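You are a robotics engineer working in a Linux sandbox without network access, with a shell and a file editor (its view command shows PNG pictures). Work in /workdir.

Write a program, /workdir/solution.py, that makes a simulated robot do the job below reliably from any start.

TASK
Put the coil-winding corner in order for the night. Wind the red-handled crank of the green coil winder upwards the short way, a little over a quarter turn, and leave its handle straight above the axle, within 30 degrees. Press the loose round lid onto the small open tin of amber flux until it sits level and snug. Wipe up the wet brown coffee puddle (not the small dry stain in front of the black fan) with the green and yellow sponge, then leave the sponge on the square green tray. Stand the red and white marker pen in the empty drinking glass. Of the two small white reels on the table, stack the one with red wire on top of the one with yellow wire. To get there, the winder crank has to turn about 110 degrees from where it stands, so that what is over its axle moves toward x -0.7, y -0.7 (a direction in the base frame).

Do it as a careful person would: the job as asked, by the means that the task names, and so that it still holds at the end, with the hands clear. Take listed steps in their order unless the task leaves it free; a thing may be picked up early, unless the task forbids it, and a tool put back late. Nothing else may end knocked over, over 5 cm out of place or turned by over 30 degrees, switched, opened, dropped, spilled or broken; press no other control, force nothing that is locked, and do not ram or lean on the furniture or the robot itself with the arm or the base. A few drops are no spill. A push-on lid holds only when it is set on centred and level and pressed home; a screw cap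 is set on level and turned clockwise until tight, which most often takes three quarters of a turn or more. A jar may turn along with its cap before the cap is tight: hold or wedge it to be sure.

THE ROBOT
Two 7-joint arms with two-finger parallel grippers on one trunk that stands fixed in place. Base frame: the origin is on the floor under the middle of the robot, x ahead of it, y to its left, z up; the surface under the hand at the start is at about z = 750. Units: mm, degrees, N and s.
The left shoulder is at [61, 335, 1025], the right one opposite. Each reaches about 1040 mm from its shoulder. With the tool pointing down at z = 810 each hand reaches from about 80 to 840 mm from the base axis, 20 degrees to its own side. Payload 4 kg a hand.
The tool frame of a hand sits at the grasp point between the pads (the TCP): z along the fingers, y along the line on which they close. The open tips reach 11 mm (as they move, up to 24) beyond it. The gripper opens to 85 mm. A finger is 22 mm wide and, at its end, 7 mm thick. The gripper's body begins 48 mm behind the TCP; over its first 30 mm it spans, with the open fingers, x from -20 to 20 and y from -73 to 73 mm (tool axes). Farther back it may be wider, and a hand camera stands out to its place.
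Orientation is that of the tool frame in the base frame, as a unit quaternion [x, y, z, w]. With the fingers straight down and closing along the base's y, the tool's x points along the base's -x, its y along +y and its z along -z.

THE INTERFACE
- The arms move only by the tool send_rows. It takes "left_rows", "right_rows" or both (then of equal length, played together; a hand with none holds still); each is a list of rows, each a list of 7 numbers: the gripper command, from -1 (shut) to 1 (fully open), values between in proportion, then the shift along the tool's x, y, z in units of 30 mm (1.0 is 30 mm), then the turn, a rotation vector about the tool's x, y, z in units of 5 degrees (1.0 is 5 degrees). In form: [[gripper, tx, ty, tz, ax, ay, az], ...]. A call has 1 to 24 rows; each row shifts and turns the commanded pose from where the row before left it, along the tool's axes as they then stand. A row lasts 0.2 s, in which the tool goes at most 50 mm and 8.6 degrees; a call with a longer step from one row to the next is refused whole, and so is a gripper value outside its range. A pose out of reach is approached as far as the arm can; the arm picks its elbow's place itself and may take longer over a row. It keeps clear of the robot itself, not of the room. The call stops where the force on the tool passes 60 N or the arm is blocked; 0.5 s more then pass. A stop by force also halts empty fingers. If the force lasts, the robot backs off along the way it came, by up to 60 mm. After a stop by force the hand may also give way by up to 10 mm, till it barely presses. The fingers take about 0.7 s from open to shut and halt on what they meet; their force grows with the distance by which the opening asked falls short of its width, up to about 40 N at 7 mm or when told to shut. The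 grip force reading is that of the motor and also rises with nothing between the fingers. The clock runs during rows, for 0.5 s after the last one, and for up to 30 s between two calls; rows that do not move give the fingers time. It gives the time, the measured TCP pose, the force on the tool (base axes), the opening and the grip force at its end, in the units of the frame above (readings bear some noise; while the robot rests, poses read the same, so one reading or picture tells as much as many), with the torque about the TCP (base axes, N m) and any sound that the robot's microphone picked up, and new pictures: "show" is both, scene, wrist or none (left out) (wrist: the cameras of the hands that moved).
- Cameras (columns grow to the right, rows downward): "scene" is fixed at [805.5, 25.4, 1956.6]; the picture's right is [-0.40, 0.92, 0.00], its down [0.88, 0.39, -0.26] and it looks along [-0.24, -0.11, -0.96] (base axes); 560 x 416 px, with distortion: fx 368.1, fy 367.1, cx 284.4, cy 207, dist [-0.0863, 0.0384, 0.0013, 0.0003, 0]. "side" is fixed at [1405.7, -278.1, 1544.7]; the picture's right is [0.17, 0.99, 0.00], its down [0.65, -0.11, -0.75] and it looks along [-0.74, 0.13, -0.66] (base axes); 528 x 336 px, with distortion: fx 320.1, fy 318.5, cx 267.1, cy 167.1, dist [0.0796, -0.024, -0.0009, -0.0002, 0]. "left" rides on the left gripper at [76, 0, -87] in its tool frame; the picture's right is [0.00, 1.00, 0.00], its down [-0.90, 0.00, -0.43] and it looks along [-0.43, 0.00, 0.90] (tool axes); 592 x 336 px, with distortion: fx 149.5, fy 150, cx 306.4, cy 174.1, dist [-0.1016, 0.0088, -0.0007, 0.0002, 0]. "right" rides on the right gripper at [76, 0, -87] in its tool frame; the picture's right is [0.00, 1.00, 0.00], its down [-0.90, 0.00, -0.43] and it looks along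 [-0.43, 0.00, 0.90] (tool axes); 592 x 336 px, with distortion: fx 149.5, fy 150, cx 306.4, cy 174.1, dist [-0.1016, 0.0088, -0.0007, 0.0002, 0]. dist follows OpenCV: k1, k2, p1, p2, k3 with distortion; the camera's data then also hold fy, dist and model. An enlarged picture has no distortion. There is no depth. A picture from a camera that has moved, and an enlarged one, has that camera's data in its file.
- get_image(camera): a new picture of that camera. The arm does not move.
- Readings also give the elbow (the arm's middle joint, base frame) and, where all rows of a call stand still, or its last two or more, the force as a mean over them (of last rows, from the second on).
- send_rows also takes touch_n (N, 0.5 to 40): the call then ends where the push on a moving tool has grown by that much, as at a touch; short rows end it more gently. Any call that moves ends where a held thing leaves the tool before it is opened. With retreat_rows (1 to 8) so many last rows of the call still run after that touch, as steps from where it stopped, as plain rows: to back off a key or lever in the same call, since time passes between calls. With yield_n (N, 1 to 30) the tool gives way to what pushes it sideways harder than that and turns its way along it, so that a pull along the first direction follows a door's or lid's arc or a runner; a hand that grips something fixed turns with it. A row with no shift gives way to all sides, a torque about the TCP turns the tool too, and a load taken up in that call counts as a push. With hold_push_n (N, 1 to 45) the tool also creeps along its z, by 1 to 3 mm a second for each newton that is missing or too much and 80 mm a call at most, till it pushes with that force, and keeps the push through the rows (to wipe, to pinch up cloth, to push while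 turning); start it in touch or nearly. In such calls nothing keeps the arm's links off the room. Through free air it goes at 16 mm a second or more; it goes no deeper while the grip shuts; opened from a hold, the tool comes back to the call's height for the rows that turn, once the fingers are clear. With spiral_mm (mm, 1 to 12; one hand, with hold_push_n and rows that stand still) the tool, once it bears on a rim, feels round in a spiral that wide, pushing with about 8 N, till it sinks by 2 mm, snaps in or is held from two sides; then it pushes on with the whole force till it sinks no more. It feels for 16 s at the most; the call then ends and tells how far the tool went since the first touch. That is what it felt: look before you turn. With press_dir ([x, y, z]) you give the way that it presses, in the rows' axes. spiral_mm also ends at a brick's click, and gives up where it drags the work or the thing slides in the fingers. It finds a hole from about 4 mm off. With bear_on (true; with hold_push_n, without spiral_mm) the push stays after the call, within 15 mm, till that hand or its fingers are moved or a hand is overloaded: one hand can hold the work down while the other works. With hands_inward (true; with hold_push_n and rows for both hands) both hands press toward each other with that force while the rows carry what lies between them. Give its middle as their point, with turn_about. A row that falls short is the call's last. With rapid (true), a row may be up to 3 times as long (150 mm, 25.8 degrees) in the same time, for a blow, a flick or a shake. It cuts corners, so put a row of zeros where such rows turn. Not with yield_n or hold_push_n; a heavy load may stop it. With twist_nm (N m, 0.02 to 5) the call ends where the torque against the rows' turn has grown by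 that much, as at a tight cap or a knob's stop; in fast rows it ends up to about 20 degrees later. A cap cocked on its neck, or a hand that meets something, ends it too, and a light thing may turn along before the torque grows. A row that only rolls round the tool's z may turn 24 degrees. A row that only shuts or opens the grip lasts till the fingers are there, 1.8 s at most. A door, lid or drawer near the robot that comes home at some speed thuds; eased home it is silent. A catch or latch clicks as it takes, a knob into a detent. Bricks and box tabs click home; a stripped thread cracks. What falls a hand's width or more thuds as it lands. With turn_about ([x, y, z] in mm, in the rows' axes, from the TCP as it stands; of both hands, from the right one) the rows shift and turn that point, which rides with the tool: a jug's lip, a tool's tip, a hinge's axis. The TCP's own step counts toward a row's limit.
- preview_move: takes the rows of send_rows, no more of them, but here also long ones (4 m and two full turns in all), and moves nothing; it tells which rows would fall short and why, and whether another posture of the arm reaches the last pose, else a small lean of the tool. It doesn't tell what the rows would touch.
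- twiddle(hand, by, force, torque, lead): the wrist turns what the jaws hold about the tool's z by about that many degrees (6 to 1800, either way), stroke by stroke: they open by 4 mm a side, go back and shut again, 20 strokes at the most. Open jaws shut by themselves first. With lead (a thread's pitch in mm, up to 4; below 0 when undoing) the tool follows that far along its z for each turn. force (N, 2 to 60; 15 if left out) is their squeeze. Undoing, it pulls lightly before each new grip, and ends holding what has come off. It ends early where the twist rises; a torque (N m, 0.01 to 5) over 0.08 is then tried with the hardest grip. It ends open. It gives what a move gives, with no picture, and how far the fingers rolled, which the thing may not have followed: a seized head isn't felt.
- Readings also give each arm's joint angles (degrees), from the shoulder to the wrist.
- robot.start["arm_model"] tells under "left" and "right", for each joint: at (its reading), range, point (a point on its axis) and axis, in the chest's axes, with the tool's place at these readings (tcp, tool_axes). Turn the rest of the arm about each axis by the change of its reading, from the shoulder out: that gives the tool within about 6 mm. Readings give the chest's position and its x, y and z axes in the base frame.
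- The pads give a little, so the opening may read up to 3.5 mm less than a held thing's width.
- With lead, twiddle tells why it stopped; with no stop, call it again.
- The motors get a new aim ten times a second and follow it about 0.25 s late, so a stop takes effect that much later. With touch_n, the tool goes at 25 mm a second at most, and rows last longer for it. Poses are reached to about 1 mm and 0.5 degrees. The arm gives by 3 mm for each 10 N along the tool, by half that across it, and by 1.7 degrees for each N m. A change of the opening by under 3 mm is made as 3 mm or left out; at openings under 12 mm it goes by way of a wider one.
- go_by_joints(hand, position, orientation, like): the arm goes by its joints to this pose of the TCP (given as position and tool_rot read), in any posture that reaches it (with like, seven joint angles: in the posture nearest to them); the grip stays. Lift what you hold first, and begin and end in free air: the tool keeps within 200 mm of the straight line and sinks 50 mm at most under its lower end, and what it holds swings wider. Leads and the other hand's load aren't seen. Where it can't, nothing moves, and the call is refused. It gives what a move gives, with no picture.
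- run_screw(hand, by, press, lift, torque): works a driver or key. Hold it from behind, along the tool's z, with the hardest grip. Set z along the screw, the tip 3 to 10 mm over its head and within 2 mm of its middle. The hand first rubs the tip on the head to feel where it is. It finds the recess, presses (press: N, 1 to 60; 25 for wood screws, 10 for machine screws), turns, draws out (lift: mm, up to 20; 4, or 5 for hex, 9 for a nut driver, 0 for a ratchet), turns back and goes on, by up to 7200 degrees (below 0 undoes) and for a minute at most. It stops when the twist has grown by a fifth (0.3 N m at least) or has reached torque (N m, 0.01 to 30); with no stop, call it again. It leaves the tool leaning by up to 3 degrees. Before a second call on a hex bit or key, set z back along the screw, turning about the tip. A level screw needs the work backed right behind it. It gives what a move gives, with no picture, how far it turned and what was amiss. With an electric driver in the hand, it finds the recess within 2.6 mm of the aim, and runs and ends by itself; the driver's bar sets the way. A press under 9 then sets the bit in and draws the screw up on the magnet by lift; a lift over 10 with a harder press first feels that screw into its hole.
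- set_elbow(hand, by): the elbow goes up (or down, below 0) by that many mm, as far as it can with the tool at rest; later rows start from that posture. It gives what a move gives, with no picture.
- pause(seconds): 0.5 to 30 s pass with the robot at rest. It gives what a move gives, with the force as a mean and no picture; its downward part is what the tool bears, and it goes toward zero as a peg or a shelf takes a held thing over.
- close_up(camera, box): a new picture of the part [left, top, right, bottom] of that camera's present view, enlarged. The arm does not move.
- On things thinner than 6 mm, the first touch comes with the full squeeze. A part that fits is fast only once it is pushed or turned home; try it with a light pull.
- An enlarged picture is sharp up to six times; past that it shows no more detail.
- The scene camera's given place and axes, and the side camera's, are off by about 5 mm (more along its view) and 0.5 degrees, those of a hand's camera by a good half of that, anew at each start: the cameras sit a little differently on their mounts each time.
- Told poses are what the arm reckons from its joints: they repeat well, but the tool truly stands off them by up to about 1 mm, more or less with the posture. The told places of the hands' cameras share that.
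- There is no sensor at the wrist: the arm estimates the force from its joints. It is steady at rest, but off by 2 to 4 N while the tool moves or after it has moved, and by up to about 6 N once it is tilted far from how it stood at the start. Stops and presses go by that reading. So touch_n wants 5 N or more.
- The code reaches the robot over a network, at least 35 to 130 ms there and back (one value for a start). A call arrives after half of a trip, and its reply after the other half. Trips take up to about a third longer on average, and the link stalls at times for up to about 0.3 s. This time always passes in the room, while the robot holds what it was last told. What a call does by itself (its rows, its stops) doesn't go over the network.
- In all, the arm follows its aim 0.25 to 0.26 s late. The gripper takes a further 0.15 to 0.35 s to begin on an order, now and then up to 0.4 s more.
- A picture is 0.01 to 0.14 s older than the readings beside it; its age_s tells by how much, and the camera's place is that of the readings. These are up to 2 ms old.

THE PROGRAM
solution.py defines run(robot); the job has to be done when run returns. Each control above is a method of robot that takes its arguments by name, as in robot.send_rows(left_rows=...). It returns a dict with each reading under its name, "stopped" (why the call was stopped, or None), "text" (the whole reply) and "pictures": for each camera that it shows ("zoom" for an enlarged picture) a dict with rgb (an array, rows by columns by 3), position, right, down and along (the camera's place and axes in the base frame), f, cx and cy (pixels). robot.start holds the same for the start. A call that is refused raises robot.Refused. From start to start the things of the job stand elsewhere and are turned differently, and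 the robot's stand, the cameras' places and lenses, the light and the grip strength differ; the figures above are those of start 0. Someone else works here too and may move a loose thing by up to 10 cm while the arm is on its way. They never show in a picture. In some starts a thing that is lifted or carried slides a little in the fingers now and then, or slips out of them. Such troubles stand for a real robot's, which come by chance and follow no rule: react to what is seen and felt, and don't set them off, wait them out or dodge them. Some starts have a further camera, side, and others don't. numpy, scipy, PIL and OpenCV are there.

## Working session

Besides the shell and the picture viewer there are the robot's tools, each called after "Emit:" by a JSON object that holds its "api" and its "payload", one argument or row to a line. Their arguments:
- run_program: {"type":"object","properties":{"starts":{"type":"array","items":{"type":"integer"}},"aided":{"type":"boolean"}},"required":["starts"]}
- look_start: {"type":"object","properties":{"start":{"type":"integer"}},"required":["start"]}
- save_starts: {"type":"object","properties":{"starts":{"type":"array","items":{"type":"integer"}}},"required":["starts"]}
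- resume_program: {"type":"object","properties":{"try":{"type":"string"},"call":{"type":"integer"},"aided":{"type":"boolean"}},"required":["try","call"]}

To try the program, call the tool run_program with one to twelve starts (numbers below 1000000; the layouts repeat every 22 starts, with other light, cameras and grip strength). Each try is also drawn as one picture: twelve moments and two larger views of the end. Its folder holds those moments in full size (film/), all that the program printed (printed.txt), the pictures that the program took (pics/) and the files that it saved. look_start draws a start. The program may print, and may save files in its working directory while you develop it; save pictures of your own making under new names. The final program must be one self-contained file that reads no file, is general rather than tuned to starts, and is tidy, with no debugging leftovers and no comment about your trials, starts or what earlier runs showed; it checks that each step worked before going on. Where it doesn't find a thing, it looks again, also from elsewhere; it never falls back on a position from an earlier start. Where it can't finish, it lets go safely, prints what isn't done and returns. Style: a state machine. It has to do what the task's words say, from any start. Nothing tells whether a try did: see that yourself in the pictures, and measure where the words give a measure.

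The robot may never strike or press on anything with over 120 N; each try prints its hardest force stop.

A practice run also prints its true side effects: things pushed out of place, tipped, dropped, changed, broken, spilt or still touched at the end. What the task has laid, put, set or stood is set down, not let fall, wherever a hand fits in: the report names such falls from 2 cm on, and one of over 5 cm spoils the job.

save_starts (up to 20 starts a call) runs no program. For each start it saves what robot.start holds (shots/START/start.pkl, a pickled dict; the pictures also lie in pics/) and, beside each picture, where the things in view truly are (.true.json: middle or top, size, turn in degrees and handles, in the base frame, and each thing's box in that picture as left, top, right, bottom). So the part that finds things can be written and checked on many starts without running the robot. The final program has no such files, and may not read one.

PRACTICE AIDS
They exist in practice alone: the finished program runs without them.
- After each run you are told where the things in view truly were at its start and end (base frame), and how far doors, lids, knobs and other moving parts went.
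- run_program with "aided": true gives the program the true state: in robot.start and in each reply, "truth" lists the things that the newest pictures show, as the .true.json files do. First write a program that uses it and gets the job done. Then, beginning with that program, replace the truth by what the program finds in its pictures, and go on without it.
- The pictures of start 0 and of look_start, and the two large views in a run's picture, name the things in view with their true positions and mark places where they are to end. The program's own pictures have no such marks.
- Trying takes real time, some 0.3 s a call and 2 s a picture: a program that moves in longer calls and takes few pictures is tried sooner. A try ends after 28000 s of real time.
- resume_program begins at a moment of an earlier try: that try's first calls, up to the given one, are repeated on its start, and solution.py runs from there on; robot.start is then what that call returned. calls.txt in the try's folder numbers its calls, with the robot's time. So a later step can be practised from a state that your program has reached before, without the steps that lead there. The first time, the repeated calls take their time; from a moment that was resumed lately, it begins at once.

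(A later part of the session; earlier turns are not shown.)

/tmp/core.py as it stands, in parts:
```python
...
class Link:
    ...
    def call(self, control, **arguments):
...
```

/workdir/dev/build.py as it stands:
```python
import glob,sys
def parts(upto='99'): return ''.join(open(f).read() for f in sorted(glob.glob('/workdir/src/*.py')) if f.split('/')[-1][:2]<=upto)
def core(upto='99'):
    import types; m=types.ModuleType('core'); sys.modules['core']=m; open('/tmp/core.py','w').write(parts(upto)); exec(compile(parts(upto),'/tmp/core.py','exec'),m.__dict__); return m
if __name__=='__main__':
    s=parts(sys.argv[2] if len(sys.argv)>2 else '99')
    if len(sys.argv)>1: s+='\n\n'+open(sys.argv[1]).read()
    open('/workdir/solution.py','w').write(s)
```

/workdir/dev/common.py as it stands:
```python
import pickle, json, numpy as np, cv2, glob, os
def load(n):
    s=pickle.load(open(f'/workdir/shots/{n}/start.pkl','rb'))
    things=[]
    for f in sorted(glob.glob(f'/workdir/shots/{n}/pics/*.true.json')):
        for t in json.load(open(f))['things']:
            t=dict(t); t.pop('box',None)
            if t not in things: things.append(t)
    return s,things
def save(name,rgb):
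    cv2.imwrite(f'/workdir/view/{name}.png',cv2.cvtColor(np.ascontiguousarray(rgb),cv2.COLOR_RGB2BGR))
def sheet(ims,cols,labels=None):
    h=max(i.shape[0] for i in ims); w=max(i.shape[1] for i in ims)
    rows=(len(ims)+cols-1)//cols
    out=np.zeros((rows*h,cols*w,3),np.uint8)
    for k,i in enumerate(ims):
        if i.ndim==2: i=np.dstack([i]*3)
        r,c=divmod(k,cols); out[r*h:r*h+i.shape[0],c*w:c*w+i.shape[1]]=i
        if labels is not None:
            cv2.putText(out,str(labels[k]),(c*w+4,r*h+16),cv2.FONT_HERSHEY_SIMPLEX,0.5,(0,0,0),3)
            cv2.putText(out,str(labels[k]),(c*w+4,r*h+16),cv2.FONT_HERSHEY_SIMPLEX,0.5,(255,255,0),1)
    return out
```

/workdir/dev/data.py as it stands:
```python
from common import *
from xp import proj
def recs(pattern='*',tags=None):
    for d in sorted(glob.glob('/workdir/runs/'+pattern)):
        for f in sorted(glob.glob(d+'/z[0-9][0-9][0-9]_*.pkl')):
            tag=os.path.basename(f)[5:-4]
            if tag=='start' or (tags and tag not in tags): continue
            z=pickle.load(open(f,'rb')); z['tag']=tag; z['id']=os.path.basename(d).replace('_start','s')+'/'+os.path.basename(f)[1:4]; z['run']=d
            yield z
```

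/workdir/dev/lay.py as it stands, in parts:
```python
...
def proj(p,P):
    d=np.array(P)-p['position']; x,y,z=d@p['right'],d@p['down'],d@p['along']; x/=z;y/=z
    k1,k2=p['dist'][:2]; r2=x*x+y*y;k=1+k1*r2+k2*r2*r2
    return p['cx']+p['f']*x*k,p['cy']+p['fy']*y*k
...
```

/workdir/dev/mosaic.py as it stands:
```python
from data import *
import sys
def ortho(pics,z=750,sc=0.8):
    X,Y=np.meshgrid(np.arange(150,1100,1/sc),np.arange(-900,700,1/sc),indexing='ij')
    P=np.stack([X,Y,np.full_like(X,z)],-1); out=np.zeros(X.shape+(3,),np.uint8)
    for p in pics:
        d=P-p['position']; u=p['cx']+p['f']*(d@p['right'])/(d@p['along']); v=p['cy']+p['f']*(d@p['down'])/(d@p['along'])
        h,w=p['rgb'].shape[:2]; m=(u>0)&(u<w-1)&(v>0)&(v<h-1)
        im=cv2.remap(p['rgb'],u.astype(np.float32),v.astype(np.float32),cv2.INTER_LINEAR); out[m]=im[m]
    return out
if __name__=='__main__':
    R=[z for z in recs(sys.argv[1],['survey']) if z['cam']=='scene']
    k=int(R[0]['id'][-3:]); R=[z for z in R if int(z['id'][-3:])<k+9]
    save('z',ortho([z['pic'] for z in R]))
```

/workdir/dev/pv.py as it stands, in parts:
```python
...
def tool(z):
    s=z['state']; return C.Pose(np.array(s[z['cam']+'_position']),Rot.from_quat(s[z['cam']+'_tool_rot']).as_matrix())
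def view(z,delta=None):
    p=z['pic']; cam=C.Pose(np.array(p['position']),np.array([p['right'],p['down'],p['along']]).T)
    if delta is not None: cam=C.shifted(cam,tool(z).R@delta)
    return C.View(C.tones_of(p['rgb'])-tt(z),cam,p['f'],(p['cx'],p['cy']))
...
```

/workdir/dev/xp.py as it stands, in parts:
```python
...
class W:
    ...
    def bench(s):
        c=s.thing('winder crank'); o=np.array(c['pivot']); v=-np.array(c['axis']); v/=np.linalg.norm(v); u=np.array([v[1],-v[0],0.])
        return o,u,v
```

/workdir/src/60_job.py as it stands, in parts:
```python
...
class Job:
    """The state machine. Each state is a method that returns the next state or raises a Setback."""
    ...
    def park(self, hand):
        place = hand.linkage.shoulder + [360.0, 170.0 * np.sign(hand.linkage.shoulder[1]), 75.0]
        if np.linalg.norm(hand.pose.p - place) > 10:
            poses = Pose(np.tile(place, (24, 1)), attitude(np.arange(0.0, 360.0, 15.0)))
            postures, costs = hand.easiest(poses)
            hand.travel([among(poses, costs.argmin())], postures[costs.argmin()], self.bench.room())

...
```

```bash
cd /workdir
cat > dev/collect.py <<'E'
import pickle
class Eyes:
    def __init__(s,*a): pass
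def run(robot):
    job=Job(robot); link=job.link; k=[0]
    class NoClutter:
        def distance(s,P): return P[...,2]-930
    job.bench.clutter=NoClutter()
    def dump(tag,cam,pic,truth):
        k[0]+=1
        state={a:v for a,v in link.readings.items() if a not in ('pictures','truth','text','arm_model')}
        pickle.dump(dict(pic=pic,truth=truth,cam=cam,state=state),open(f'z{k[0]:03d}_{tag}.pkl','wb'))
    def zoom(tag,cam,box):
        r=link.call('close_up',camera=cam,box=[int(x) for x in box]); dump(tag,cam,r['pictures']['zoom'],r.get('truth'))
    dump('start','all',robot.start['pictures'],robot.start.get('truth'))
    for rnd in ('A','B'):
        for c in ('left','right'):
            zoom('pads',c,[226,170,386,260]); zoom('wide'+rnd,c,[100,0,512,234])
        p=robot.start['pictures']['scene']; hh,w=p['rgb'].shape[:2]
        G=np.array([(x,y,750) for x in range(200,1000,40) for y in range(-1100,1100,40) if min(np.hypot(x-60,y-335),np.hypot(x-60,y+335))<900])
        d=G-p['position']; u=p['cx']+p['f']*(d@p['right'])/(d@p['along']); v=p['cy']+p['f']*(d@p['down'])/(d@p['along'])
        for a in np.linspace(0,0.64,3):
            for b in np.linspace(0,0.64,3):
                if ((u>(a+.02)*w)&(u<(a+.34)*w)&(v>(b+.02)*hh)&(v<(b+.34)*hh)).sum()>3:
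                    zoom('tile'+rnd,'scene',[a*w,b*hh,int(a*w)+int(.36*w),int(b*hh)+int(.36*hh)])
        if rnd=='A':
            for h in job.hands: job.park(h)
E
cd dev; sed -i 's/^CAMERA_MOUNT = .*/CAMERA_MOUNT = np.array([76.0, 0.0, -87.0])/' ../src/40_plans.py; python3 build.py collect.py
```

```text
(no output)
```

Emit:
{"api": "run_program", "payload": {
  "starts": [47,48,50,51,53,54,55,57,63,64],
  "aided": true
}}

```text
start 47: the program ran to its end; ended at 9 s after 26 calls; force stops 0; side effects: sponge was laid on the spill, not wiped over it; picture: runs/011_start47/film.png
truly, at the start (base frame, mm): winder crank middle [525.0, 261.0, 839.0], turned to 70.0 degrees (shut 0.0, open 360.0); flux tin middle [511.0, -81.0, 761.0], turned -62.0 degrees; sponge middle [571.0, 18.0, 766.0]; pin tray middle [690.0, -193.0, 760.0], turned -131.0 degrees; marker pen middle [900.0, -547.0, 759.0], turned -12.0 degrees; rinsing glass middle [912.0, -372.0, 796.0], turned 172.0 degrees; wire reel middle [463.0, 79.0, 768.0], turned -17.0 degrees; wire reel middle [438.0, 334.0, 768.0], turned -20.0 degrees; counter reset button middle [505.0, 265.0, 876.0], slid to -0.0 (shut 0.0, open 2.0); flux tin lid middle [537.0, -169.0, 754.0], turned -45.0 degrees; copper wire spool middle [638.0, 296.0, 812.0], turned to 0.0 degrees (shut 0.0, open 360.0)
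truly, at the end (base frame, mm): winder crank middle [525.0, 261.0, 839.0], turned to 70.0 degrees (shut 0.0, open 360.0); flux tin middle [511.0, -81.0, 761.0], turned -62.0 degrees; sponge middle [571.0, 18.0, 766.0]; pin tray middle [690.0, -193.0, 760.0], turned -131.0 degrees; marker pen middle [900.0, -547.0, 759.0], turned -12.0 degrees; rinsing glass middle [912.0, -372.0, 796.0], turned 172.0 degrees; wire reel middle [463.0, 79.0, 768.0], turned -17.0 degrees; wire reel middle [438.0, 334.0, 768.0], turned -20.0 degrees; counter reset button middle [505.0, 265.0, 876.0], slid to -0.0 (shut 0.0, open 2.0); alcohol dispenser middle [580.0, 467.0, 793.0], turned -45.0 degrees; copper wire spool middle [638.0, 296.0, 812.0], turned to 0.0 degrees (shut 0.0, open 360.0); fume fan plug middle [720.0, 465.0, 795.0], turned -45.0 degrees
truly, parts that move: winder crank turns from 0 (shut) to 360 (open) degrees: 70 at the start, 70 to 70 on the way, 70 at the end; counter reset button slides from 0 (shut) to 2 (open) mm: -0 at the start, -0 to -0 on the way, -0 at the end; copper wire spool turns from 0 (shut) to 360 (open) degrees: 0 at the start, 0 to 0 on the way, 0 at the end

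start 48: the program ran to its end; ended at 8 s after 28 calls; force stops 0; side effects: sponge was laid on the spill, not wiped over it; picture: runs/011_start48/film.png
truly, at the start (base frame, mm): winder crank middle [490.0, 297.0, 839.0], turned to 70.0 degrees (shut 0.0, open 360.0); flux tin middle [645.0, -117.0, 761.0], turned -146.0 degrees; sponge middle [515.0, 68.0, 766.0]; pin tray middle [597.0, -216.0, 760.0], turned -132.0 degrees; marker pen middle [708.0, -220.0, 759.0], turned -136.0 degrees; rinsing glass middle [796.0, -292.0, 796.0], turned -92.0 degrees; wire reel middle [271.0, 23.0, 768.0], turned -125.0 degrees; wire reel middle [367.0, 124.0, 768.0], turned 66.0 degrees; counter reset button middle [470.0, 301.0, 876.0], slid to -0.0 (shut 0.0, open 2.0); flux tin lid middle [502.0, -134.0, 754.0], turned -45.0 degrees; copper wire spool middle [602.0, 331.0, 812.0], turned to 0.0 degrees (shut 0.0, open 360.0); fan rotor middle [697.0, 146.0, 842.0], turned to 0.0 degrees (shut 0.0, open 360.0); fume fan middle [689.0, 138.0, 829.0], turned -45.0 degrees; fume fan switch middle [663.0, 112.0, 780.0], turned to 8.0 degrees (shut 8.0, open -8.0)
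truly, at the end (base frame, mm): winder crank middle [490.0, 297.0, 839.0], turned to 70.0 degrees (shut 0.0, open 360.0); flux tin middle [645.0, -117.0, 761.0], turned -146.0 degrees; sponge middle [515.0, 68.0, 766.0]; pin tray middle [597.0, -216.0, 760.0], turned -132.0 degrees; marker pen middle [708.0, -220.0, 759.0], turned -136.0 degrees; rinsing glass middle [796.0, -292.0, 796.0], turned -92.0 degrees; wire reel middle [271.0, 23.0, 768.0], turned -125.0 degrees; wire reel middle [367.0, 124.0, 768.0], turned 66.0 degrees; counter reset button middle [470.0, 301.0, 876.0], slid to -0.0 (shut 0.0, open 2.0); alcohol dispenser middle [544.0, 502.0, 793.0], turned -45.0 degrees; copper wire spool middle [602.0, 331.0, 812.0], turned to 0.0 degrees (shut 0.0, open 360.0); fume fan plug middle [685.0, 500.0, 795.0], turned -45.0 degrees; fume fan cord middle [663.0, 348.0, 762.0]; soldering station plug middle [750.0, 435.0, 795.0], turned -45.0 degrees
truly, parts that move: winder crank turns from 0 (shut) to 360 (open) degrees: 70 at the start, 70 to 70 on the way, 70 at the end; counter reset button slides from 0 (shut) to 2 (open) mm: -0 at the start, -0 to -0 on the way, -0 at the end; copper wire spool turns from 0 (shut) to 360 (open) degrees: 0 at the start, 0 to 0 on the way, 0 at the end; fan rotor turns from 0 (shut) to 360 (open) degrees: 0 at the start, 0 to 0 on the way, 0 at the end; fume fan switch turns from 8 (shut) to -8 (open) degrees: 8 at the start, 8 to 8 on the way, 8 at the end

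start 50: the program ran to its end; ended at 8 s after 26 calls; force stops 0; side effects: sponge was laid on the spill, not wiped over it; picture: runs/011_start50/film.png
truly, at the start (base frame, mm): winder crank middle [525.0, 261.0, 839.0], turned to 70.0 degrees (shut 0.0, open 360.0); flux tin middle [590.0, -75.0, 761.0], turned 56.0 degrees; sponge middle [540.0, 10.0, 766.0]; pin tray middle [716.0, -192.0, 760.0], turned -148.0 degrees; marker pen middle [846.0, -365.0, 759.0], turned 55.0 degrees; rinsing glass middle [926.0, -397.0, 796.0], turned -127.0 degrees; wire reel middle [320.0, 26.0, 768.0], turned 42.0 degrees; wire reel middle [361.0, 122.0, 768.0], turned 145.0 degrees; counter reset button middle [505.0, 265.0, 876.0], slid to -0.0 (shut 0.0, open 2.0); flux tin lid middle [537.0, -169.0, 754.0], turned -45.0 degrees; copper wire spool middle [638.0, 296.0, 812.0], turned to 0.0 degrees (shut 0.0, open 360.0); fan rotor middle [733.0, 111.0, 842.0], turned to 0.0 degrees (shut 0.0, open 360.0); fume fan switch middle [698.0, 76.0, 780.0], turned to 8.0 degrees (shut 8.0, open -8.0); fume fan middle [725.0, 103.0, 829.0], turned -45.0 degrees
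truly, at the end (base frame, mm): winder crank middle [525.0, 261.0, 839.0], turned to 70.0 degrees (shut 0.0, open 360.0); flux tin middle [590.0, -75.0, 761.0], turned 56.0 degrees; sponge middle [540.0, 10.0, 766.0]; pin tray middle [716.0, -192.0, 760.0], turned -148.0 degrees; marker pen middle [846.0, -365.0, 759.0], turned 55.0 degrees; rinsing glass middle [926.0, -397.0, 796.0], turned -127.0 degrees; wire reel middle [320.0, 26.0, 768.0], turned 42.0 degrees; wire reel middle [361.0, 122.0, 768.0], turned 145.0 degrees; counter reset button middle [505.0, 265.0, 876.0], slid to -0.0 (shut 0.0, open 2.0); alcohol dispenser middle [580.0, 467.0, 793.0], turned -45.0 degrees; copper wire spool middle [638.0, 296.0, 812.0], turned to 0.0 degrees (shut 0.0, open 360.0); fume fan plug middle [720.0, 465.0, 795.0], turned -45.0 degrees
truly, parts that move: winder crank turns from 0 (shut) to 360 (open) degrees: 70 at the start, 70 to 70 on the way, 70 at the end; counter reset button slides from 0 (shut) to 2 (open) mm: -0 at the start, -0 to -0 on the way, -0 at the end; copper wire spool turns from 0 (shut) to 360 (open) degrees: 0 at the start, 0 to 0 on the way, 0 at the end; fan rotor turns from 0 (shut) to 360 (open) degrees: 0 at the start, 0 to 0 on the way, 0 at the end; fume fan switch turns from 8 (shut) to -8 (open) degrees: 8 at the start, 8 to 8 on the way, 8 at the end

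start 51: the program ran to its end; ended at 11 s after 30 calls; force stops 0; side effects: sponge was laid on the spill, not wiped over it; picture: runs/011_start51/film.png
truly, at the start (base frame, mm): winder crank middle [561.0, 296.0, 839.0], turned to 70.0 degrees (shut 0.0, open 360.0); flux tin middle [653.0, -83.0, 761.0], turned -135.0 degrees; sponge middle [631.0, 50.0, 766.0]; pin tray middle [738.0, -169.0, 760.0], turned -144.0 degrees; marker pen middle [706.0, -317.0, 759.0], turned 177.0 degrees; rinsing glass middle [936.0, -352.0, 796.0], turned 51.0 degrees; wire reel middle [383.0, 119.0, 768.0], turned 55.0 degrees; wire reel middle [429.0, 341.0, 768.0], turned 23.0 degrees; counter reset button middle [541.0, 301.0, 876.0], slid to -0.0 (shut 0.0, open 2.0); flux tin lid middle [573.0, -134.0, 754.0], turned -45.0 degrees
truly, at the end (base frame, mm): winder crank middle [561.0, 296.0, 839.0], turned to 70.0 degrees (shut 0.0, open 360.0); flux tin middle [653.0, -83.0, 761.0], turned -135.0 degrees; sponge middle [631.0, 50.0, 766.0]; pin tray middle [738.0, -169.0, 760.0], turned -144.0 degrees; marker pen middle [706.0, -317.0, 759.0], turned 177.0 degrees; rinsing glass middle [936.0, -352.0, 796.0], turned 51.0 degrees; wire reel middle [383.0, 119.0, 768.0], turned 55.0 degrees; wire reel middle [429.0, 341.0, 768.0], turned 23.0 degrees; counter reset button middle [541.0, 301.0, 876.0], slid to -0.0 (shut 0.0, open 2.0); alcohol dispenser middle [615.0, 502.0, 793.0], turned -45.0 degrees; copper wire spool middle [673.0, 331.0, 812.0], turned to 0.0 degrees (shut 0.0, open 360.0); fume fan plug middle [756.0, 500.0, 795.0], turned -45.0 degrees
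truly, parts that move: winder crank turns from 0 (shut) to 360 (open) degrees: 70 at the start, 70 to 70 on the way, 70 at the end; counter reset button slides from 0 (shut) to 2 (open) mm: -0 at the start, -0 to -0 on the way, -0 at the end; copper wire spool turns from 0 (shut) to 360 (open) degrees: 0 at the start, 0 to 0 on the way, 0 at the end

start 53: the program ran to its end; ended at 14 s after 29 calls; force stops 0; side effects: sponge was laid on the spill, not wiped over it; picture: runs/011_start53/film.png
truly, at the start (base frame, mm): winder crank middle [561.0, 226.0, 839.0], turned to 70.0 degrees (shut 0.0, open 360.0); flux tin middle [677.0, -120.0, 761.0], turned 125.0 degrees; sponge middle [605.0, -23.0, 766.0]; pin tray middle [729.0, -250.0, 760.0], turned 9.0 degrees; marker pen middle [853.0, -500.0, 759.0], turned -117.0 degrees; rinsing glass middle [936.0, -382.0, 796.0], turned -47.0 degrees; wire reel middle [484.0, 99.0, 768.0], turned -40.0 degrees; wire reel middle [324.0, 17.0, 768.0], turned -101.0 degrees; counter reset button middle [541.0, 230.0, 876.0], slid to -0.0 (shut 0.0, open 2.0); copper wire spool middle [673.0, 260.0, 812.0], turned to 0.0 degrees (shut 0.0, open 360.0); flux tin lid middle [573.0, -205.0, 754.0], turned -45.0 degrees; fan rotor middle [768.0, 75.0, 842.0], turned to 0.0 degrees (shut 0.0, open 360.0); fume fan switch middle [734.0, 41.0, 780.0], turned to 8.0 degrees (shut 8.0, open -8.0); fume fan middle [760.0, 67.0, 829.0], turned -45.0 degrees
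truly, at the end (base frame, mm): winder crank middle [561.0, 226.0, 839.0], turned to 70.0 degrees (shut 0.0, open 360.0); flux tin middle [677.0, -120.0, 761.0], turned 125.0 degrees; sponge middle [605.0, -23.0, 766.0]; pin tray middle [729.0, -250.0, 760.0], turned 9.0 degrees; marker pen middle [853.0, -500.0, 759.0], turned -117.0 degrees; rinsing glass middle [936.0, -382.0, 796.0], turned -47.0 degrees; wire reel middle [484.0, 99.0, 768.0], turned -40.0 degrees; wire reel middle [324.0, 17.0, 768.0], turned -101.0 degrees; alcohol dispenser middle [615.0, 431.0, 793.0], turned -45.0 degrees; counter reset button middle [541.0, 230.0, 876.0], slid to -0.0 (shut 0.0, open 2.0)
truly, parts that move: winder crank turns from 0 (shut) to 360 (open) degrees: 70 at the start, 70 to 70 on the way, 70 at the end; counter reset button slides from 0 (shut) to 2 (open) mm: -0 at the start, -0 to -0 on the way, -0 at the end; copper wire spool turns from 0 (shut) to 360 (open) degrees: 0 at the start, 0 to 0 on the way, 0 at the end; fan rotor turns from 0 (shut) to 360 (open) degrees: 0 at the start, 0 to 0 on the way, 0 at the end; fume fan switch turns from 8 (shut) to -8 (open) degrees: 8 at the start, 8 to 8 on the way, 8 at the end

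start 54: the program ran to its end; ended at 9 s after 30 calls; force stops 0; side effects: sponge was laid on the spill, not wiped over it; picture: runs/011_start54/film.png
truly, at the start (base frame, mm): winder crank middle [525.0, 261.0, 839.0], turned to 70.0 degrees (shut 0.0, open 360.0); flux tin middle [727.0, -177.0, 761.0], turned 129.0 degrees; sponge middle [556.0, -9.0, 766.0]; pin tray middle [613.0, -276.0, 760.0], turned 175.0 degrees; marker pen middle [759.0, -370.0, 759.0], turned -10.0 degrees; rinsing glass middle [911.0, -449.0, 796.0], turned -156.0 degrees; wire reel middle [330.0, 64.0, 768.0], turned 116.0 degrees; wire reel middle [407.0, 180.0, 768.0], turned -69.0 degrees; counter reset button middle [506.0, 265.0, 876.0], slid to -0.0 (shut 0.0, open 2.0); flux tin lid middle [537.0, -170.0, 754.0], turned -45.0 degrees; fan rotor middle [733.0, 110.0, 842.0], turned to 0.0 degrees (shut 0.0, open 360.0); copper wire spool middle [638.0, 296.0, 812.0], turned to 0.0 degrees (shut 0.0, open 360.0); fume fan switch middle [698.0, 76.0, 780.0], turned to 8.0 degrees (shut 8.0, open -8.0); fume fan middle [725.0, 103.0, 829.0], turned -45.0 degrees
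truly, at the end (base frame, mm): winder crank middle [525.0, 261.0, 839.0], turned to 70.0 degrees (shut 0.0, open 360.0); flux tin middle [727.0, -177.0, 761.0], turned 129.0 degrees; sponge middle [556.0, -9.0, 766.0]; pin tray middle [613.0, -276.0, 760.0], turned 175.0 degrees; marker pen middle [759.0, -370.0, 759.0], turned -10.0 degrees; rinsing glass middle [911.0, -449.0, 796.0], turned -156.0 degrees; wire reel middle [330.0, 64.0, 768.0], turned 116.0 degrees; wire reel middle [407.0, 180.0, 768.0], turned -69.0 degrees; counter reset button middle [506.0, 265.0, 876.0], slid to -0.0 (shut 0.0, open 2.0); alcohol dispenser middle [580.0, 467.0, 793.0], turned -45.0 degrees; copper wire spool middle [638.0, 296.0, 812.0], turned to 0.0 degrees (shut 0.0, open 360.0); fume fan plug middle [721.0, 465.0, 795.0], turned -45.0 degrees
truly, parts that move: winder crank turns from 0 (shut) to 360 (open) degrees: 70 at the start, 70 to 70 on the way, 70 at the end; counter reset button slides from 0 (shut) to 2 (open) mm: -0 at the start, -0 to -0 on the way, -0 at the end; fan rotor turns from 0 (shut) to 360 (open) degrees: 0 at the start, 0 to 0 on the way, 0 at the end; copper wire spool turns from 0 (shut) to 360 (open) degrees: 0 at the start, 0 to 0 on the way, 0 at the end; fume fan switch turns from 8 (shut) to -8 (open) degrees: 8 at the start, 8 to 8 on the way, 8 at the end

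start 55: the program ran to its end; ended at 8 s after 26 calls; force stops 0; side effects: sponge was laid on the spill, not wiped over it; picture: runs/011_start55/film.png
truly, at the start (base frame, mm): winder crank middle [490.0, 296.0, 839.0], turned to 70.0 degrees (shut 0.0, open 360.0); flux tin middle [445.0, -87.0, 761.0], turned -127.0 degrees; sponge middle [494.0, 45.0, 766.0]; pin tray middle [654.0, -155.0, 760.0], turned 24.0 degrees; marker pen middle [722.0, -387.0, 759.0], turned -48.0 degrees; rinsing glass middle [792.0, -339.0, 796.0], turned 166.0 degrees; wire reel middle [443.0, 161.0, 768.0], turned -116.0 degrees; wire reel middle [268.0, 105.0, 768.0], turned 49.0 degrees; counter reset button middle [470.0, 301.0, 876.0], slid to -0.0 (shut 0.0, open 2.0); copper wire spool middle [602.0, 331.0, 812.0], turned to 0.0 degrees (shut 0.0, open 360.0); fan rotor middle [697.0, 146.0, 842.0], turned to 0.0 degrees (shut 0.0, open 360.0); fume fan middle [689.0, 138.0, 829.0], turned -45.0 degrees; fume fan switch middle [663.0, 112.0, 780.0], turned to 8.0 degrees (shut 8.0, open -8.0); fume fan cord middle [663.0, 348.0, 762.0]; alcohol dispenser middle [544.0, 502.0, 793.0], turned -45.0 degrees; flux tin lid middle [502.0, -134.0, 754.0], turned -45.0 degrees
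truly, at the end (base frame, mm): winder crank middle [490.0, 296.0, 839.0], turned to 70.0 degrees (shut 0.0, open 360.0); flux tin middle [445.0, -87.0, 761.0], turned -127.0 degrees; sponge middle [494.0, 45.0, 766.0]; pin tray middle [654.0, -155.0, 760.0], turned 24.0 degrees; marker pen middle [722.0, -387.0, 759.0], turned -48.0 degrees; rinsing glass middle [792.0, -339.0, 796.0], turned 166.0 degrees; wire reel middle [443.0, 161.0, 768.0], turned -116.0 degrees; wire reel middle [268.0, 105.0, 768.0], turned 49.0 degrees; counter reset button middle [470.0, 301.0, 876.0], slid to -0.0 (shut 0.0, open 2.0); alcohol dispenser middle [544.0, 502.0, 793.0], turned -45.0 degrees; copper wire spool middle [602.0, 331.0, 812.0], turned to 0.0 degrees (shut 0.0, open 360.0); fume fan plug middle [685.0, 500.0, 795.0], turned -45.0 degrees; fume fan cord middle [663.0, 348.0, 762.0]
truly, parts that move: winder crank turns from 0 (shut) to 360 (open) degrees: 70 at the start, 70 to 70 on the way, 70 at the end; counter reset button slides from 0 (shut) to 2 (open) mm: -0 at the start, -0 to -0 on the way, -0 at the end; copper wire spool turns from 0 (shut) to 360 (open) degrees: 0 at the start, 0 to 0 on the way, 0 at the end; fan rotor turns from 0 (shut) to 360 (open) degrees: 0 at the start, 0 to 0 on the way, 0 at the end; fume fan switch turns from 8 (shut) to -8 (open) degrees: 8 at the start, 8 to 8 on the way, 8 at the end

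start 57: the program ran to its end; ended at 9 s after 28 calls; force stops 0; side effects: sponge was laid on the spill, not wiped over it; picture: runs/011_start57/film.png
truly, at the start (base frame, mm): winder crank middle [656.0, 313.0, 839.0], turned to 70.0 degrees (shut 0.0, open 360.0); flux tin middle [455.0, 19.0, 761.0], turned 103.0 degrees; sponge middle [500.0, 120.0, 766.0]; pin tray middle [443.0, -149.0, 760.0], turned 73.0 degrees; marker pen middle [477.0, -492.0, 759.0], turned 40.0 degrees; rinsing glass middle [496.0, -384.0, 796.0], turned 179.0 degrees; wire reel middle [535.0, 306.0, 768.0], turned 169.0 degrees; wire reel middle [413.0, 289.0, 768.0], turned -111.0 degrees; counter reset button middle [645.0, 330.0, 876.0], slid to -0.0 (shut 0.0, open 2.0); heat dial middle [655.0, -142.0, 834.0], turned to -60.0 degrees (shut -120.0, open 120.0); soldering station heater switch middle [653.0, -88.0, 829.0], turned to 8.0 degrees (shut 8.0, open -8.0); soldering iron cord middle [561.0, -125.0, 757.0]; soldering station power switch middle [626.0, -92.0, 786.0], turned to 8.0 degrees (shut 8.0, open -8.0); flux tin lid middle [360.0, 0.0, 754.0], turned -90.0 degrees; soldering iron middle [654.0, -245.0, 790.0], turned -90.0 degrees; soldering station middle [684.0, -125.0, 787.0], turned -90.0 degrees
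truly, at the end (base frame, mm): winder crank middle [656.0, 313.0, 839.0], turned to 70.0 degrees (shut 0.0, open 360.0); flux tin middle [455.0, 19.0, 761.0], turned 103.0 degrees; sponge middle [500.0, 120.0, 766.0]; pin tray middle [443.0, -149.0, 760.0], turned 73.0 degrees; marker pen middle [477.0, -492.0, 759.0], turned 40.0 degrees; rinsing glass middle [496.0, -384.0, 796.0], turned 179.0 degrees; wire reel middle [535.0, 306.0, 768.0], turned 169.0 degrees; wire reel middle [413.0, 289.0, 768.0], turned -111.0 degrees; volts dial middle [606.0, -444.0, 805.0], turned to 0.0 degrees (shut -120.0, open 120.0); counter reset button middle [645.0, 330.0, 876.0], slid to -0.0 (shut 0.0, open 2.0); arm switch middle [585.0, -628.0, 800.0], turned to 8.0 degrees (shut 8.0, open -8.0); banana plug middle [598.0, -487.0, 770.0], turned -90.0 degrees; power lead middle [618.0, -551.0, 786.0]; banana plug middle [598.0, -468.0, 770.0], turned -90.0 degrees; power lead middle [620.0, -562.0, 788.0]; auto switch middle [585.0, -662.0, 800.0], turned to 8.0 degrees (shut 8.0, open -8.0)
truly, parts that move: winder crank turns from 0 (shut) to 360 (open) degrees: 70 at the start, 70 to 70 on the way, 70 at the end; counter reset button slides from 0 (shut) to 2 (open) mm: -0 at the start, -0 to -0 on the way, -0 at the end; heat dial turns from -120 (shut) to 120 (open) degrees: -60 at the start, -60 to -60 on the way, -60 at the end; soldering station heater switch turns from 8 (shut) to -8 (open) degrees: 8 at the start, 8 to 8 on the way, 8 at the end; soldering station power switch turns from 8 (shut) to -8 (open) degrees: 8 at the start, 8 to 8 on the way, 8 at the end; volts dial turns from -120 (shut) to 120 (open) degrees: 0 at the start, 0 to 0 on the way, 0 at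 the end; arm switch turns from 8 (shut) to -8 (open) degrees: 8 at the start, 8 to 8 on the way, 8 at the end; auto switch turns from 8 (shut) to -8 (open) degrees: 8 at the start, 8 to 8 on the way, 8 at the end

start 63: the program ran to its end; ended at 10 s after 28 calls; force stops 0; side effects: sponge was laid on the spill, not wiped over it; picture: runs/011_start63/film.png
truly, at the start (base frame, mm): winder crank middle [525.0, 261.0, 839.0], turned to 70.0 degrees (shut 0.0, open 360.0); flux tin middle [585.0, -68.0, 761.0], turned -91.0 degrees; sponge middle [561.0, 37.0, 766.0]; pin tray middle [687.0, -220.0, 760.0], turned -157.0 degrees; marker pen middle [646.0, -348.0, 759.0], turned -52.0 degrees; rinsing glass middle [916.0, -468.0, 796.0], turned -34.0 degrees; wire reel middle [496.0, 105.0, 768.0], turned 35.0 degrees; wire reel middle [337.0, 234.0, 768.0], turned 98.0 degrees; counter reset button middle [505.0, 265.0, 876.0], slid to -0.0 (shut 0.0, open 2.0); flux tin lid middle [537.0, -169.0, 754.0], turned -45.0 degrees; copper wire spool middle [638.0, 296.0, 812.0], turned to 0.0 degrees (shut 0.0, open 360.0); fan rotor middle [733.0, 111.0, 842.0], turned to 0.0 degrees (shut 0.0, open 360.0)
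truly, at the end (base frame, mm): winder crank middle [525.0, 261.0, 839.0], turned to 70.0 degrees (shut 0.0, open 360.0); flux tin middle [585.0, -68.0, 761.0], turned -91.0 degrees; sponge middle [561.0, 37.0, 766.0]; pin tray middle [687.0, -220.0, 760.0], turned -157.0 degrees; marker pen middle [646.0, -348.0, 759.0], turned -52.0 degrees; rinsing glass middle [916.0, -468.0, 796.0], turned -34.0 degrees; wire reel middle [496.0, 105.0, 768.0], turned 35.0 degrees; wire reel middle [337.0, 234.0, 768.0], turned 98.0 degrees; counter reset button middle [505.0, 265.0, 876.0], slid to -0.0 (shut 0.0, open 2.0); alcohol dispenser middle [580.0, 467.0, 793.0], turned -45.0 degrees; copper wire spool middle [638.0, 296.0, 812.0], turned to 0.0 degrees (shut 0.0, open 360.0); fume fan plug middle [720.0, 465.0, 795.0], turned -45.0 degrees
truly, parts that move: winder crank turns from 0 (shut) to 360 (open) degrees: 70 at the start, 70 to 70 on the way, 70 at the end; counter reset button slides from 0 (shut) to 2 (open) mm: -0 at the start, -0 to -0 on the way, -0 at the end; copper wire spool turns from 0 (shut) to 360 (open) degrees: 0 at the start, 0 to 0 on the way, 0 at the end; fan rotor turns from 0 (shut) to 360 (open) degrees: 0 at the start, 0 to 0 on the way, 0 at the end

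start 64: the program ran to its end; ended at 14 s after 31 calls; force stops 0; side effects: sponge was laid on the spill, not wiped over it; picture: runs/011_start64/film.png
truly, at the start (base frame, mm): winder crank middle [606.0, 263.0, 839.0], turned to 70.0 degrees (shut 0.0, open 360.0); flux tin middle [496.0, -34.0, 761.0], turned 172.0 degrees; sponge middle [516.0, 76.0, 766.0]; pin tray middle [390.0, -171.0, 760.0], turned 20.0 degrees; marker pen middle [394.0, -528.0, 759.0], turned -27.0 degrees; rinsing glass middle [363.0, -423.0, 796.0], turned -89.0 degrees; wire reel middle [514.0, 216.0, 768.0], turned -4.0 degrees; wire reel middle [449.0, 350.0, 768.0], turned -133.0 degrees; counter reset button middle [595.0, 280.0, 876.0], slid to -0.0 (shut 0.0, open 2.0); soldering station heater switch middle [603.0, -138.0, 829.0], turned to 8.0 degrees (shut 8.0, open -8.0); heat dial middle [605.0, -192.0, 834.0], turned to -60.0 degrees (shut -120.0, open 120.0); fan rotor middle [646.0, 10.0, 842.0], turned to 0.0 degrees (shut 0.0, open 360.0); soldering iron cord middle [511.0, -175.0, 757.0]; soldering station middle [634.0, -175.0, 787.0], turned -90.0 degrees; flux tin lid middle [310.0, -50.0, 754.0], turned -90.0 degrees; fume fan switch middle [598.0, 10.0, 780.0], turned to 8.0 degrees (shut 8.0, open -8.0)
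truly, at the end (base frame, mm): winder crank middle [606.0, 263.0, 839.0], turned to 70.0 degrees (shut 0.0, open 360.0); flux tin middle [496.0, -34.0, 761.0], turned 172.0 degrees; sponge middle [516.0, 76.0, 766.0]; pin tray middle [390.0, -171.0, 760.0], turned 20.0 degrees; marker pen middle [394.0, -528.0, 759.0], turned -27.0 degrees; rinsing glass middle [363.0, -423.0, 796.0], turned -89.0 degrees; wire reel middle [514.0, 216.0, 768.0], turned -4.0 degrees; wire reel middle [449.0, 350.0, 768.0], turned -133.0 degrees; volts dial middle [556.0, -494.0, 805.0], turned to 0.0 degrees (shut -120.0, open 120.0); bench power supply middle [629.0, -490.0, 812.0], turned -90.0 degrees; power lead middle [568.0, -601.0, 786.0]; power lead middle [570.0, -612.0, 788.0]; counter reset button middle [595.0, 280.0, 876.0], slid to -0.0 (shut 0.0, open 2.0); arm switch middle [535.0, -678.0, 800.0], turned to 8.0 degrees (shut 8.0, open -8.0); driver power plug middle [603.0, -676.0, 817.0], turned -90.0 degrees; auto switch middle [535.0, -712.0, 800.0], turned to 8.0 degrees (shut 8.0, open -8.0)
truly, parts that move: winder crank turns from 0 (shut) to 360 (open) degrees: 70 at the start, 70 to 70 on the way, 70 at the end; counter reset button slides from 0 (shut) to 2 (open) mm: -0 at the start, -0 to -0 on the way, -0 at the end; soldering station heater switch turns from 8 (shut) to -8 (open) degrees: 8 at the start, 8 to 8 on the way, 8 at the end; heat dial turns from -120 (shut) to 120 (open) degrees: -60 at the start, -60 to -60 on the way, -60 at the end; fan rotor turns from 0 (shut) to 360 (open) degrees: 0 at the start, 0 to 0 on the way, 0 at the end; fume fan switch turns from 8 (shut) to -8 (open) degrees: 8 at the start, 8 to 8 on the way, 8 at the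 end; soldering station power switch turns from 8 (shut) to -8 (open) degrees: 8 at the start, 8 to 8 on the way, 8 at the end; volts dial turns from -120 (shut) to 120 (open) degrees: 0 at the start, 0 to 0 on the way, 0 at the end
```

```bash
cd /workdir
cd dev; python3 - <<'E'
from data import *
from mosaic import ortho
ims=[]
for run in ('011_start51','011_start64'):
    for t in 'AB':
        ims.append(cv2.resize(ortho([z['pic'] for z in recs(run,['tile'+t])])[:600],None,fx=.55,fy=.55,interpolation=cv2.INTER_AREA))
R=list(recs('011_start51',['pads','wideB']))
ims+=[R[0]['pic']['rgb'],R[3]['pic']['rgb']]
print([round(z['pic']['f']) for z in R])
save('z',sheet(ims,2))
E
```

```text
[516, 516, 516, 153, 516, 153]
```

View /workdir/view/z.png

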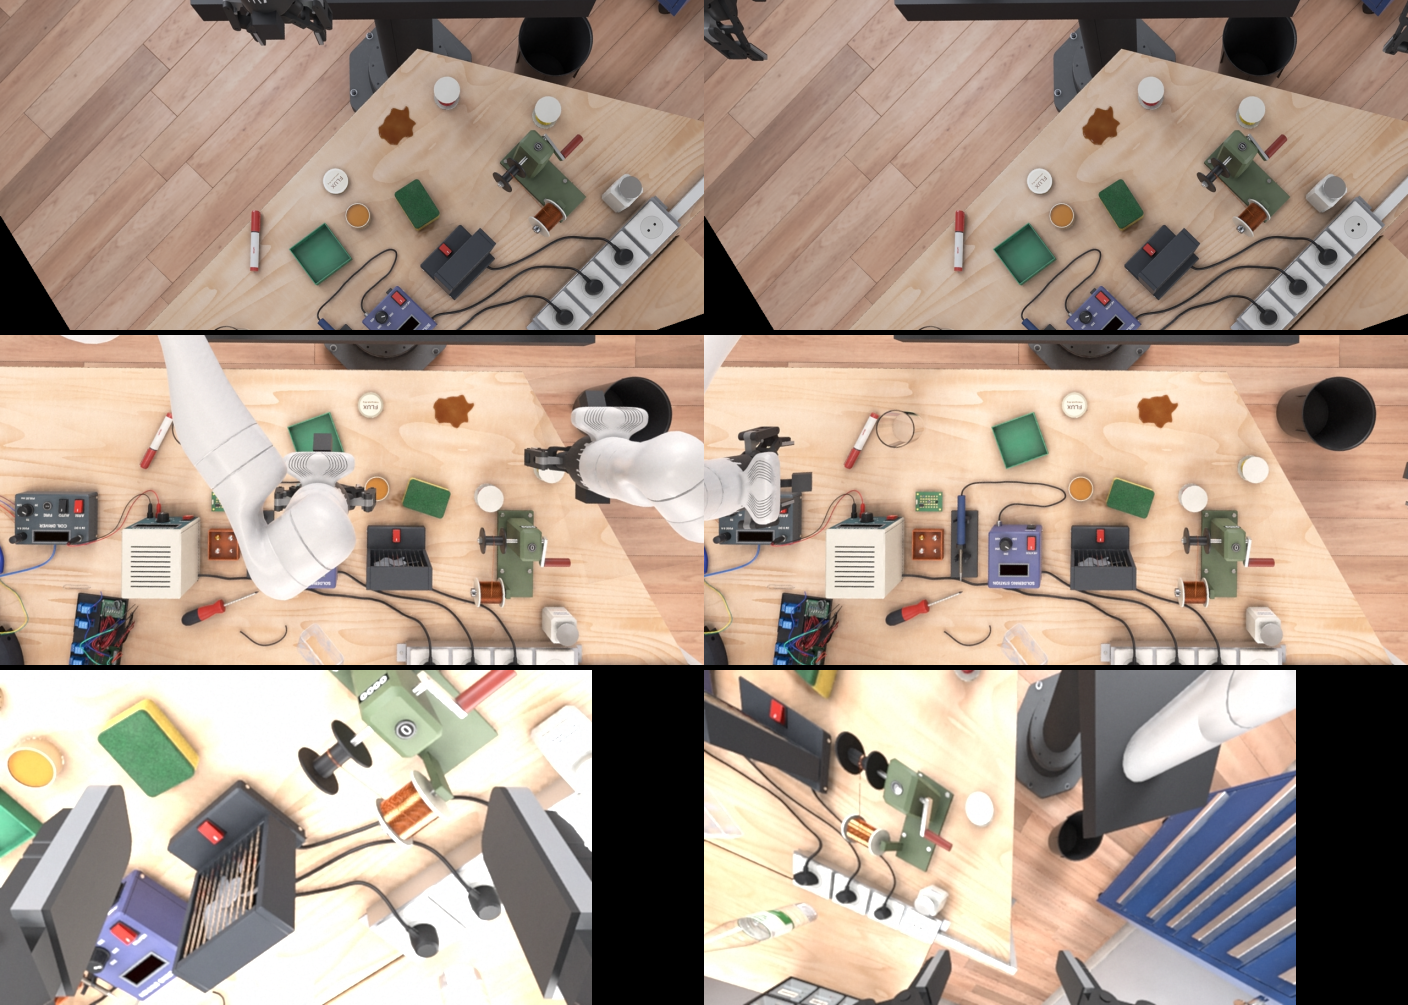

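```bash
cd /workdir/dev; cat > t4.py <<'E'
from data import *
from lay import bench
def table_rgb(p,T):
    o,u,v=bench(T); G=np.array([[*(o+a*u+b*v),750] for a in range(-330,-60,15) for b in range(-700,0,15)])
    x,y=proj(p,G); h,w=p['rgb'].shape[:2]; d=G-p['position']; zz=d@p['along']
    m=(x>0)&(x<w-1)&(y>0)&(y<h*(0.6 if h==336 else 1))&(zz>0.5*np.linalg.norm(d,axis=1))
    px=p['rgb'][y[m].astype(int),x[m].astype(int)]
    return np.median(px,0).astype(int).tolist() if m.sum()>20 else None
rows=[]
for n in range(40):
    s,T=load(n); rows+=[(table_rgb(s['pictures'][c],T),n,c[0]) for c in ('left','right','scene')]
for d in sorted(glob.glob('/workdir/runs/011*')):
    z=pickle.load(open(d+'/z001_start.pkl','rb')); rows+=[(table_rgb(z['pic'][c],z['truth']),int(d[-2:]),c[0]) for c in ('left','right','scene')]
for cams in ('lr','s'):
    r=sorted([x for x in rows if x[0] and x[2] in cams],key=lambda x:x[0][1]); print(len(r)); print(r[:6]); print(r[len(r)//2]); print(r[-14:])
E
python3 t4.py
```

```text
100
[([181, 163, 140], 26, 'l'), ([190, 163, 138], 28, 'l'), ([191, 164, 140], 39, 'l'), ([192, 167, 146], 17, 'l'), ([206, 173, 144], 0, 'r'), ([193, 173, 148], 53, 'r')]
([224, 194, 163], 51, 'r')
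[([249, 210, 175], 33, 'l'), ([237, 210, 179], 50, 'l'), ([241, 214, 187], 34, 'l'), ([243, 214, 183], 50, 'r'), ([234, 215, 192], 31, 'l'), ([237, 215, 190], 38, 'l'), ([244, 216, 187], 7, 'r'), ([248, 220, 192], 64, 'l'), ([253, 221, 188], 10, 'r'), ([253, 225, 192], 54, 'l'), ([253, 226, 196], 36, 'r'), ([255, 247, 212], 20, 'l'), ([254, 250, 217], 27, 'r'), ([255, 255, 243], 51, 'l')]
50
[([168, 144, 122], 48, 's'), ([177, 149, 123], 33, 's'), ([182, 157, 136], 1, 's'), ([196, 159, 135], 30, 's'), ([184, 160, 139], 51, 's'), ([186, 163, 134], 54, 's')]
([209, 180, 145], 11, 's')
[([191, 185, 168], 34, 's'), ([198, 185, 163], 57, 's'), ([218, 186, 157], 26, 's'), ([220, 188, 161], 28, 's'), ([211, 188, 164], 53, 's'), ([224, 189, 160], 22, 's'), ([225, 190, 160], 37, 's'), ([231, 191, 156], 47, 's'), ([229, 194, 166], 27, 's'), ([224, 194, 164], 35, 's'), ([222, 194, 167], 64, 's'), ([229, 200, 173], 14, 's'), ([240, 202, 170], 50, 's'), ([253, 218, 181], 63, 's')]
```

```bash
cd /workdir
cd dev; python3 build.py stub.py
```

```text
(no output)
```

Emit:
{"api": "run_program", "payload": {
  "starts": [51,27],
  "aided": true
}}

```text
start 51: the program ran to its end; ended at 289 s after 217 calls; force stops 0; side effects: none; picture: runs/012_start51/film.png
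truly, at the start (base frame, mm): winder crank middle [561.0, 296.0, 839.0], turned to 70.0 degrees (shut 0.0, open 360.0); flux tin middle [653.0, -83.0, 761.0], turned -135.0 degrees; sponge middle [631.0, 50.0, 766.0]; pin tray middle [738.0, -169.0, 760.0], turned -144.0 degrees; marker pen middle [706.0, -317.0, 759.0], turned 177.0 degrees; rinsing glass middle [936.0, -352.0, 796.0], turned 51.0 degrees; wire reel middle [383.0, 119.0, 768.0], turned 55.0 degrees; wire reel middle [429.0, 341.0, 768.0], turned 23.0 degrees; counter reset button middle [541.0, 301.0, 876.0], slid to -0.0 (shut 0.0, open 2.0); flux tin lid middle [573.0, -134.0, 754.0], turned -45.0 degrees
truly, at the end (base frame, mm): winder crank middle [549.0, 285.0, 862.0], turned to 180.6 degrees (shut 0.0, open 360.0); flux tin middle [654.0, -82.0, 761.0], turned -135.0 degrees; sponge middle [738.0, -168.0, 768.0]; pin tray middle [737.0, -169.0, 760.0], turned -144.0 degrees; marker pen middle [941.0, -349.0, 829.0], turned 38.0 degrees; rinsing glass middle [936.0, -352.0, 796.0], turned 51.0 degrees; wire reel middle [429.0, 342.0, 804.0], turned 145.0 degrees; wire reel middle [429.0, 341.0, 768.0], turned 23.0 degrees; counter reset button middle [541.0, 301.0, 876.0], slid to -0.0 (shut 0.0, open 2.0); alcohol dispenser middle [615.0, 502.0, 793.0], turned -45.0 degrees; copper wire spool middle [673.0, 331.0, 812.0], turned to 26.7 degrees (shut 0.0, open 360.0); fume fan plug middle [756.0, 500.0, 795.0], turned -45.0 degrees
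truly, parts that move: winder crank turns from 0 (shut) to 360 (open) degrees: 70 at the start, 69.9 to 180.6 on the way, 180.6 at the end; counter reset button slides from 0 (shut) to 2 (open) mm: -0 at the start, -0 to -0 on the way, -0 at the end; copper wire spool turns from 0 (shut) to 360 (open) degrees: 0 at the start, 0 to 26.7 on the way, 26.7 at the end; fume fan switch turns from 8 (shut) to -8 (open) degrees: 8 at the start, 8 to 8 on the way, 8 at the end; soldering station heater switch turns from 8 (shut) to -8 (open) degrees: 8 at the start, 8 to 8 on the way, 8 at the end; heat dial turns from -120 (shut) to 120 (open) degrees: -60 at the start, -60 to -60 on the way, -60 at the end; soldering station power switch turns from 8 (shut) to -8 (open) degrees: 8 at the start, 8 to 8 on the way, 8 at the end; fan rotor turns from 0 (shut) to 360 (open) degrees: 0 at the start, 0 to 0 on the way, 0 at the end

start 27: the program ran to its end; ended at 264 s after 217 calls; force stops 0; side effects: none; picture: runs/012_start27/film.png
truly, at the start (base frame, mm): winder crank middle [606.0, -187.0, 839.0], turned to 70.0 degrees (shut 0.0, open 360.0); flux tin middle [438.0, -500.0, 761.0], turned 41.0 degrees; sponge middle [490.0, -392.0, 766.0]; pin tray middle [385.0, -630.0, 760.0], turned -90.0 degrees; marker pen middle [334.0, -1024.0, 759.0], turned 149.0 degrees; rinsing glass middle [409.0, -844.0, 796.0], turned 114.0 degrees; wire reel middle [503.0, -224.0, 768.0], turned -24.0 degrees; wire reel middle [388.0, -162.0, 768.0], turned -12.0 degrees; soldering station heater switch middle [603.0, -588.0, 829.0], turned to 8.0 degrees (shut 8.0, open -8.0); fan rotor middle [646.0, -440.0, 842.0], turned to 0.0 degrees (shut 0.0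, open 360.0); counter reset button middle [595.0, -170.0, 876.0], slid to -0.0 (shut 0.0, open 2.0); heat dial middle [605.0, -642.0, 834.0], turned to -60.0 degrees (shut -120.0, open 120.0); flux tin lid middle [310.0, -500.0, 754.0], turned -90.0 degrees; fume fan switch middle [598.0, -440.0, 780.0], turned to 8.0 degrees (shut 8.0, open -8.0); fume fan middle [635.0, -440.0, 829.0], turned -90.0 degrees; soldering iron cord middle [511.0, -625.0, 757.0]
truly, at the end (base frame, mm): winder crank middle [589.0, -187.0, 862.0], turned to 183.5 degrees (shut 0.0, open 360.0); flux tin middle [438.0, -500.0, 761.0], turned 40.0 degrees; sponge middle [386.0, -630.0, 768.0]; pin tray middle [386.0, -630.0, 760.0], turned -90.0 degrees; marker pen middle [409.0, -845.0, 829.0], turned -3.0 degrees; rinsing glass middle [409.0, -844.0, 796.0], turned 114.0 degrees; wire reel middle [388.0, -162.0, 804.0], turned -13.0 degrees; wire reel middle [388.0, -162.0, 768.0], turned -12.0 degrees; flux tin lid middle [438.0, -500.0, 771.0], turned -95.0 degrees; soldering station heater switch middle [603.0, -588.0, 829.0], turned to 8.0 degrees (shut 8.0, open -8.0); fan rotor middle [646.0, -440.0, 842.0], turned to 0.0 degrees (shut 0.0, open 360.0); heat dial middle [605.0, -642.0, 834.0], turned to -60.0 degrees (shut -120.0, open 120.0); fume fan switch middle [598.0, -440.0, 780.0], turned to 8.0 degrees (shut 8.0, open -8.0); soldering iron cord middle [511.0, -625.0, 757.0]; fume fan middle [635.0, -440.0, 829.0], turned -90.0 degrees; soldering station middle [634.0, -625.0, 787.0], turned -90.0 degrees
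truly, parts that move: winder crank turns from 0 (shut) to 360 (open) degrees: 70 at the start, 69.8 to 183.5 on the way, 183.5 at the end; soldering station heater switch turns from 8 (shut) to -8 (open) degrees: 8 at the start, 8 to 8 on the way, 8 at the end; fan rotor turns from 0 (shut) to 360 (open) degrees: 0 at the start, 0 to 0 on the way, 0 at the end; counter reset button slides from 0 (shut) to 2 (open) mm: -0 at the start, -0 to -0 on the way, -0 at the end; heat dial turns from -120 (shut) to 120 (open) degrees: -60 at the start, -60 to -60 on the way, -60 at the end; fume fan switch turns from 8 (shut) to -8 (open) degrees: 8 at the start, 8 to 8 on the way, 8 at the end; soldering station power switch turns from 8 (shut) to -8 (open) degrees: 8 at the start, 8 to 8 on the way, 8 at the end; copper wire spool turns from 0 (shut) to 360 (open) degrees: 0 at the start, 0 to 26.4 on the way, 26.4 at the end
```

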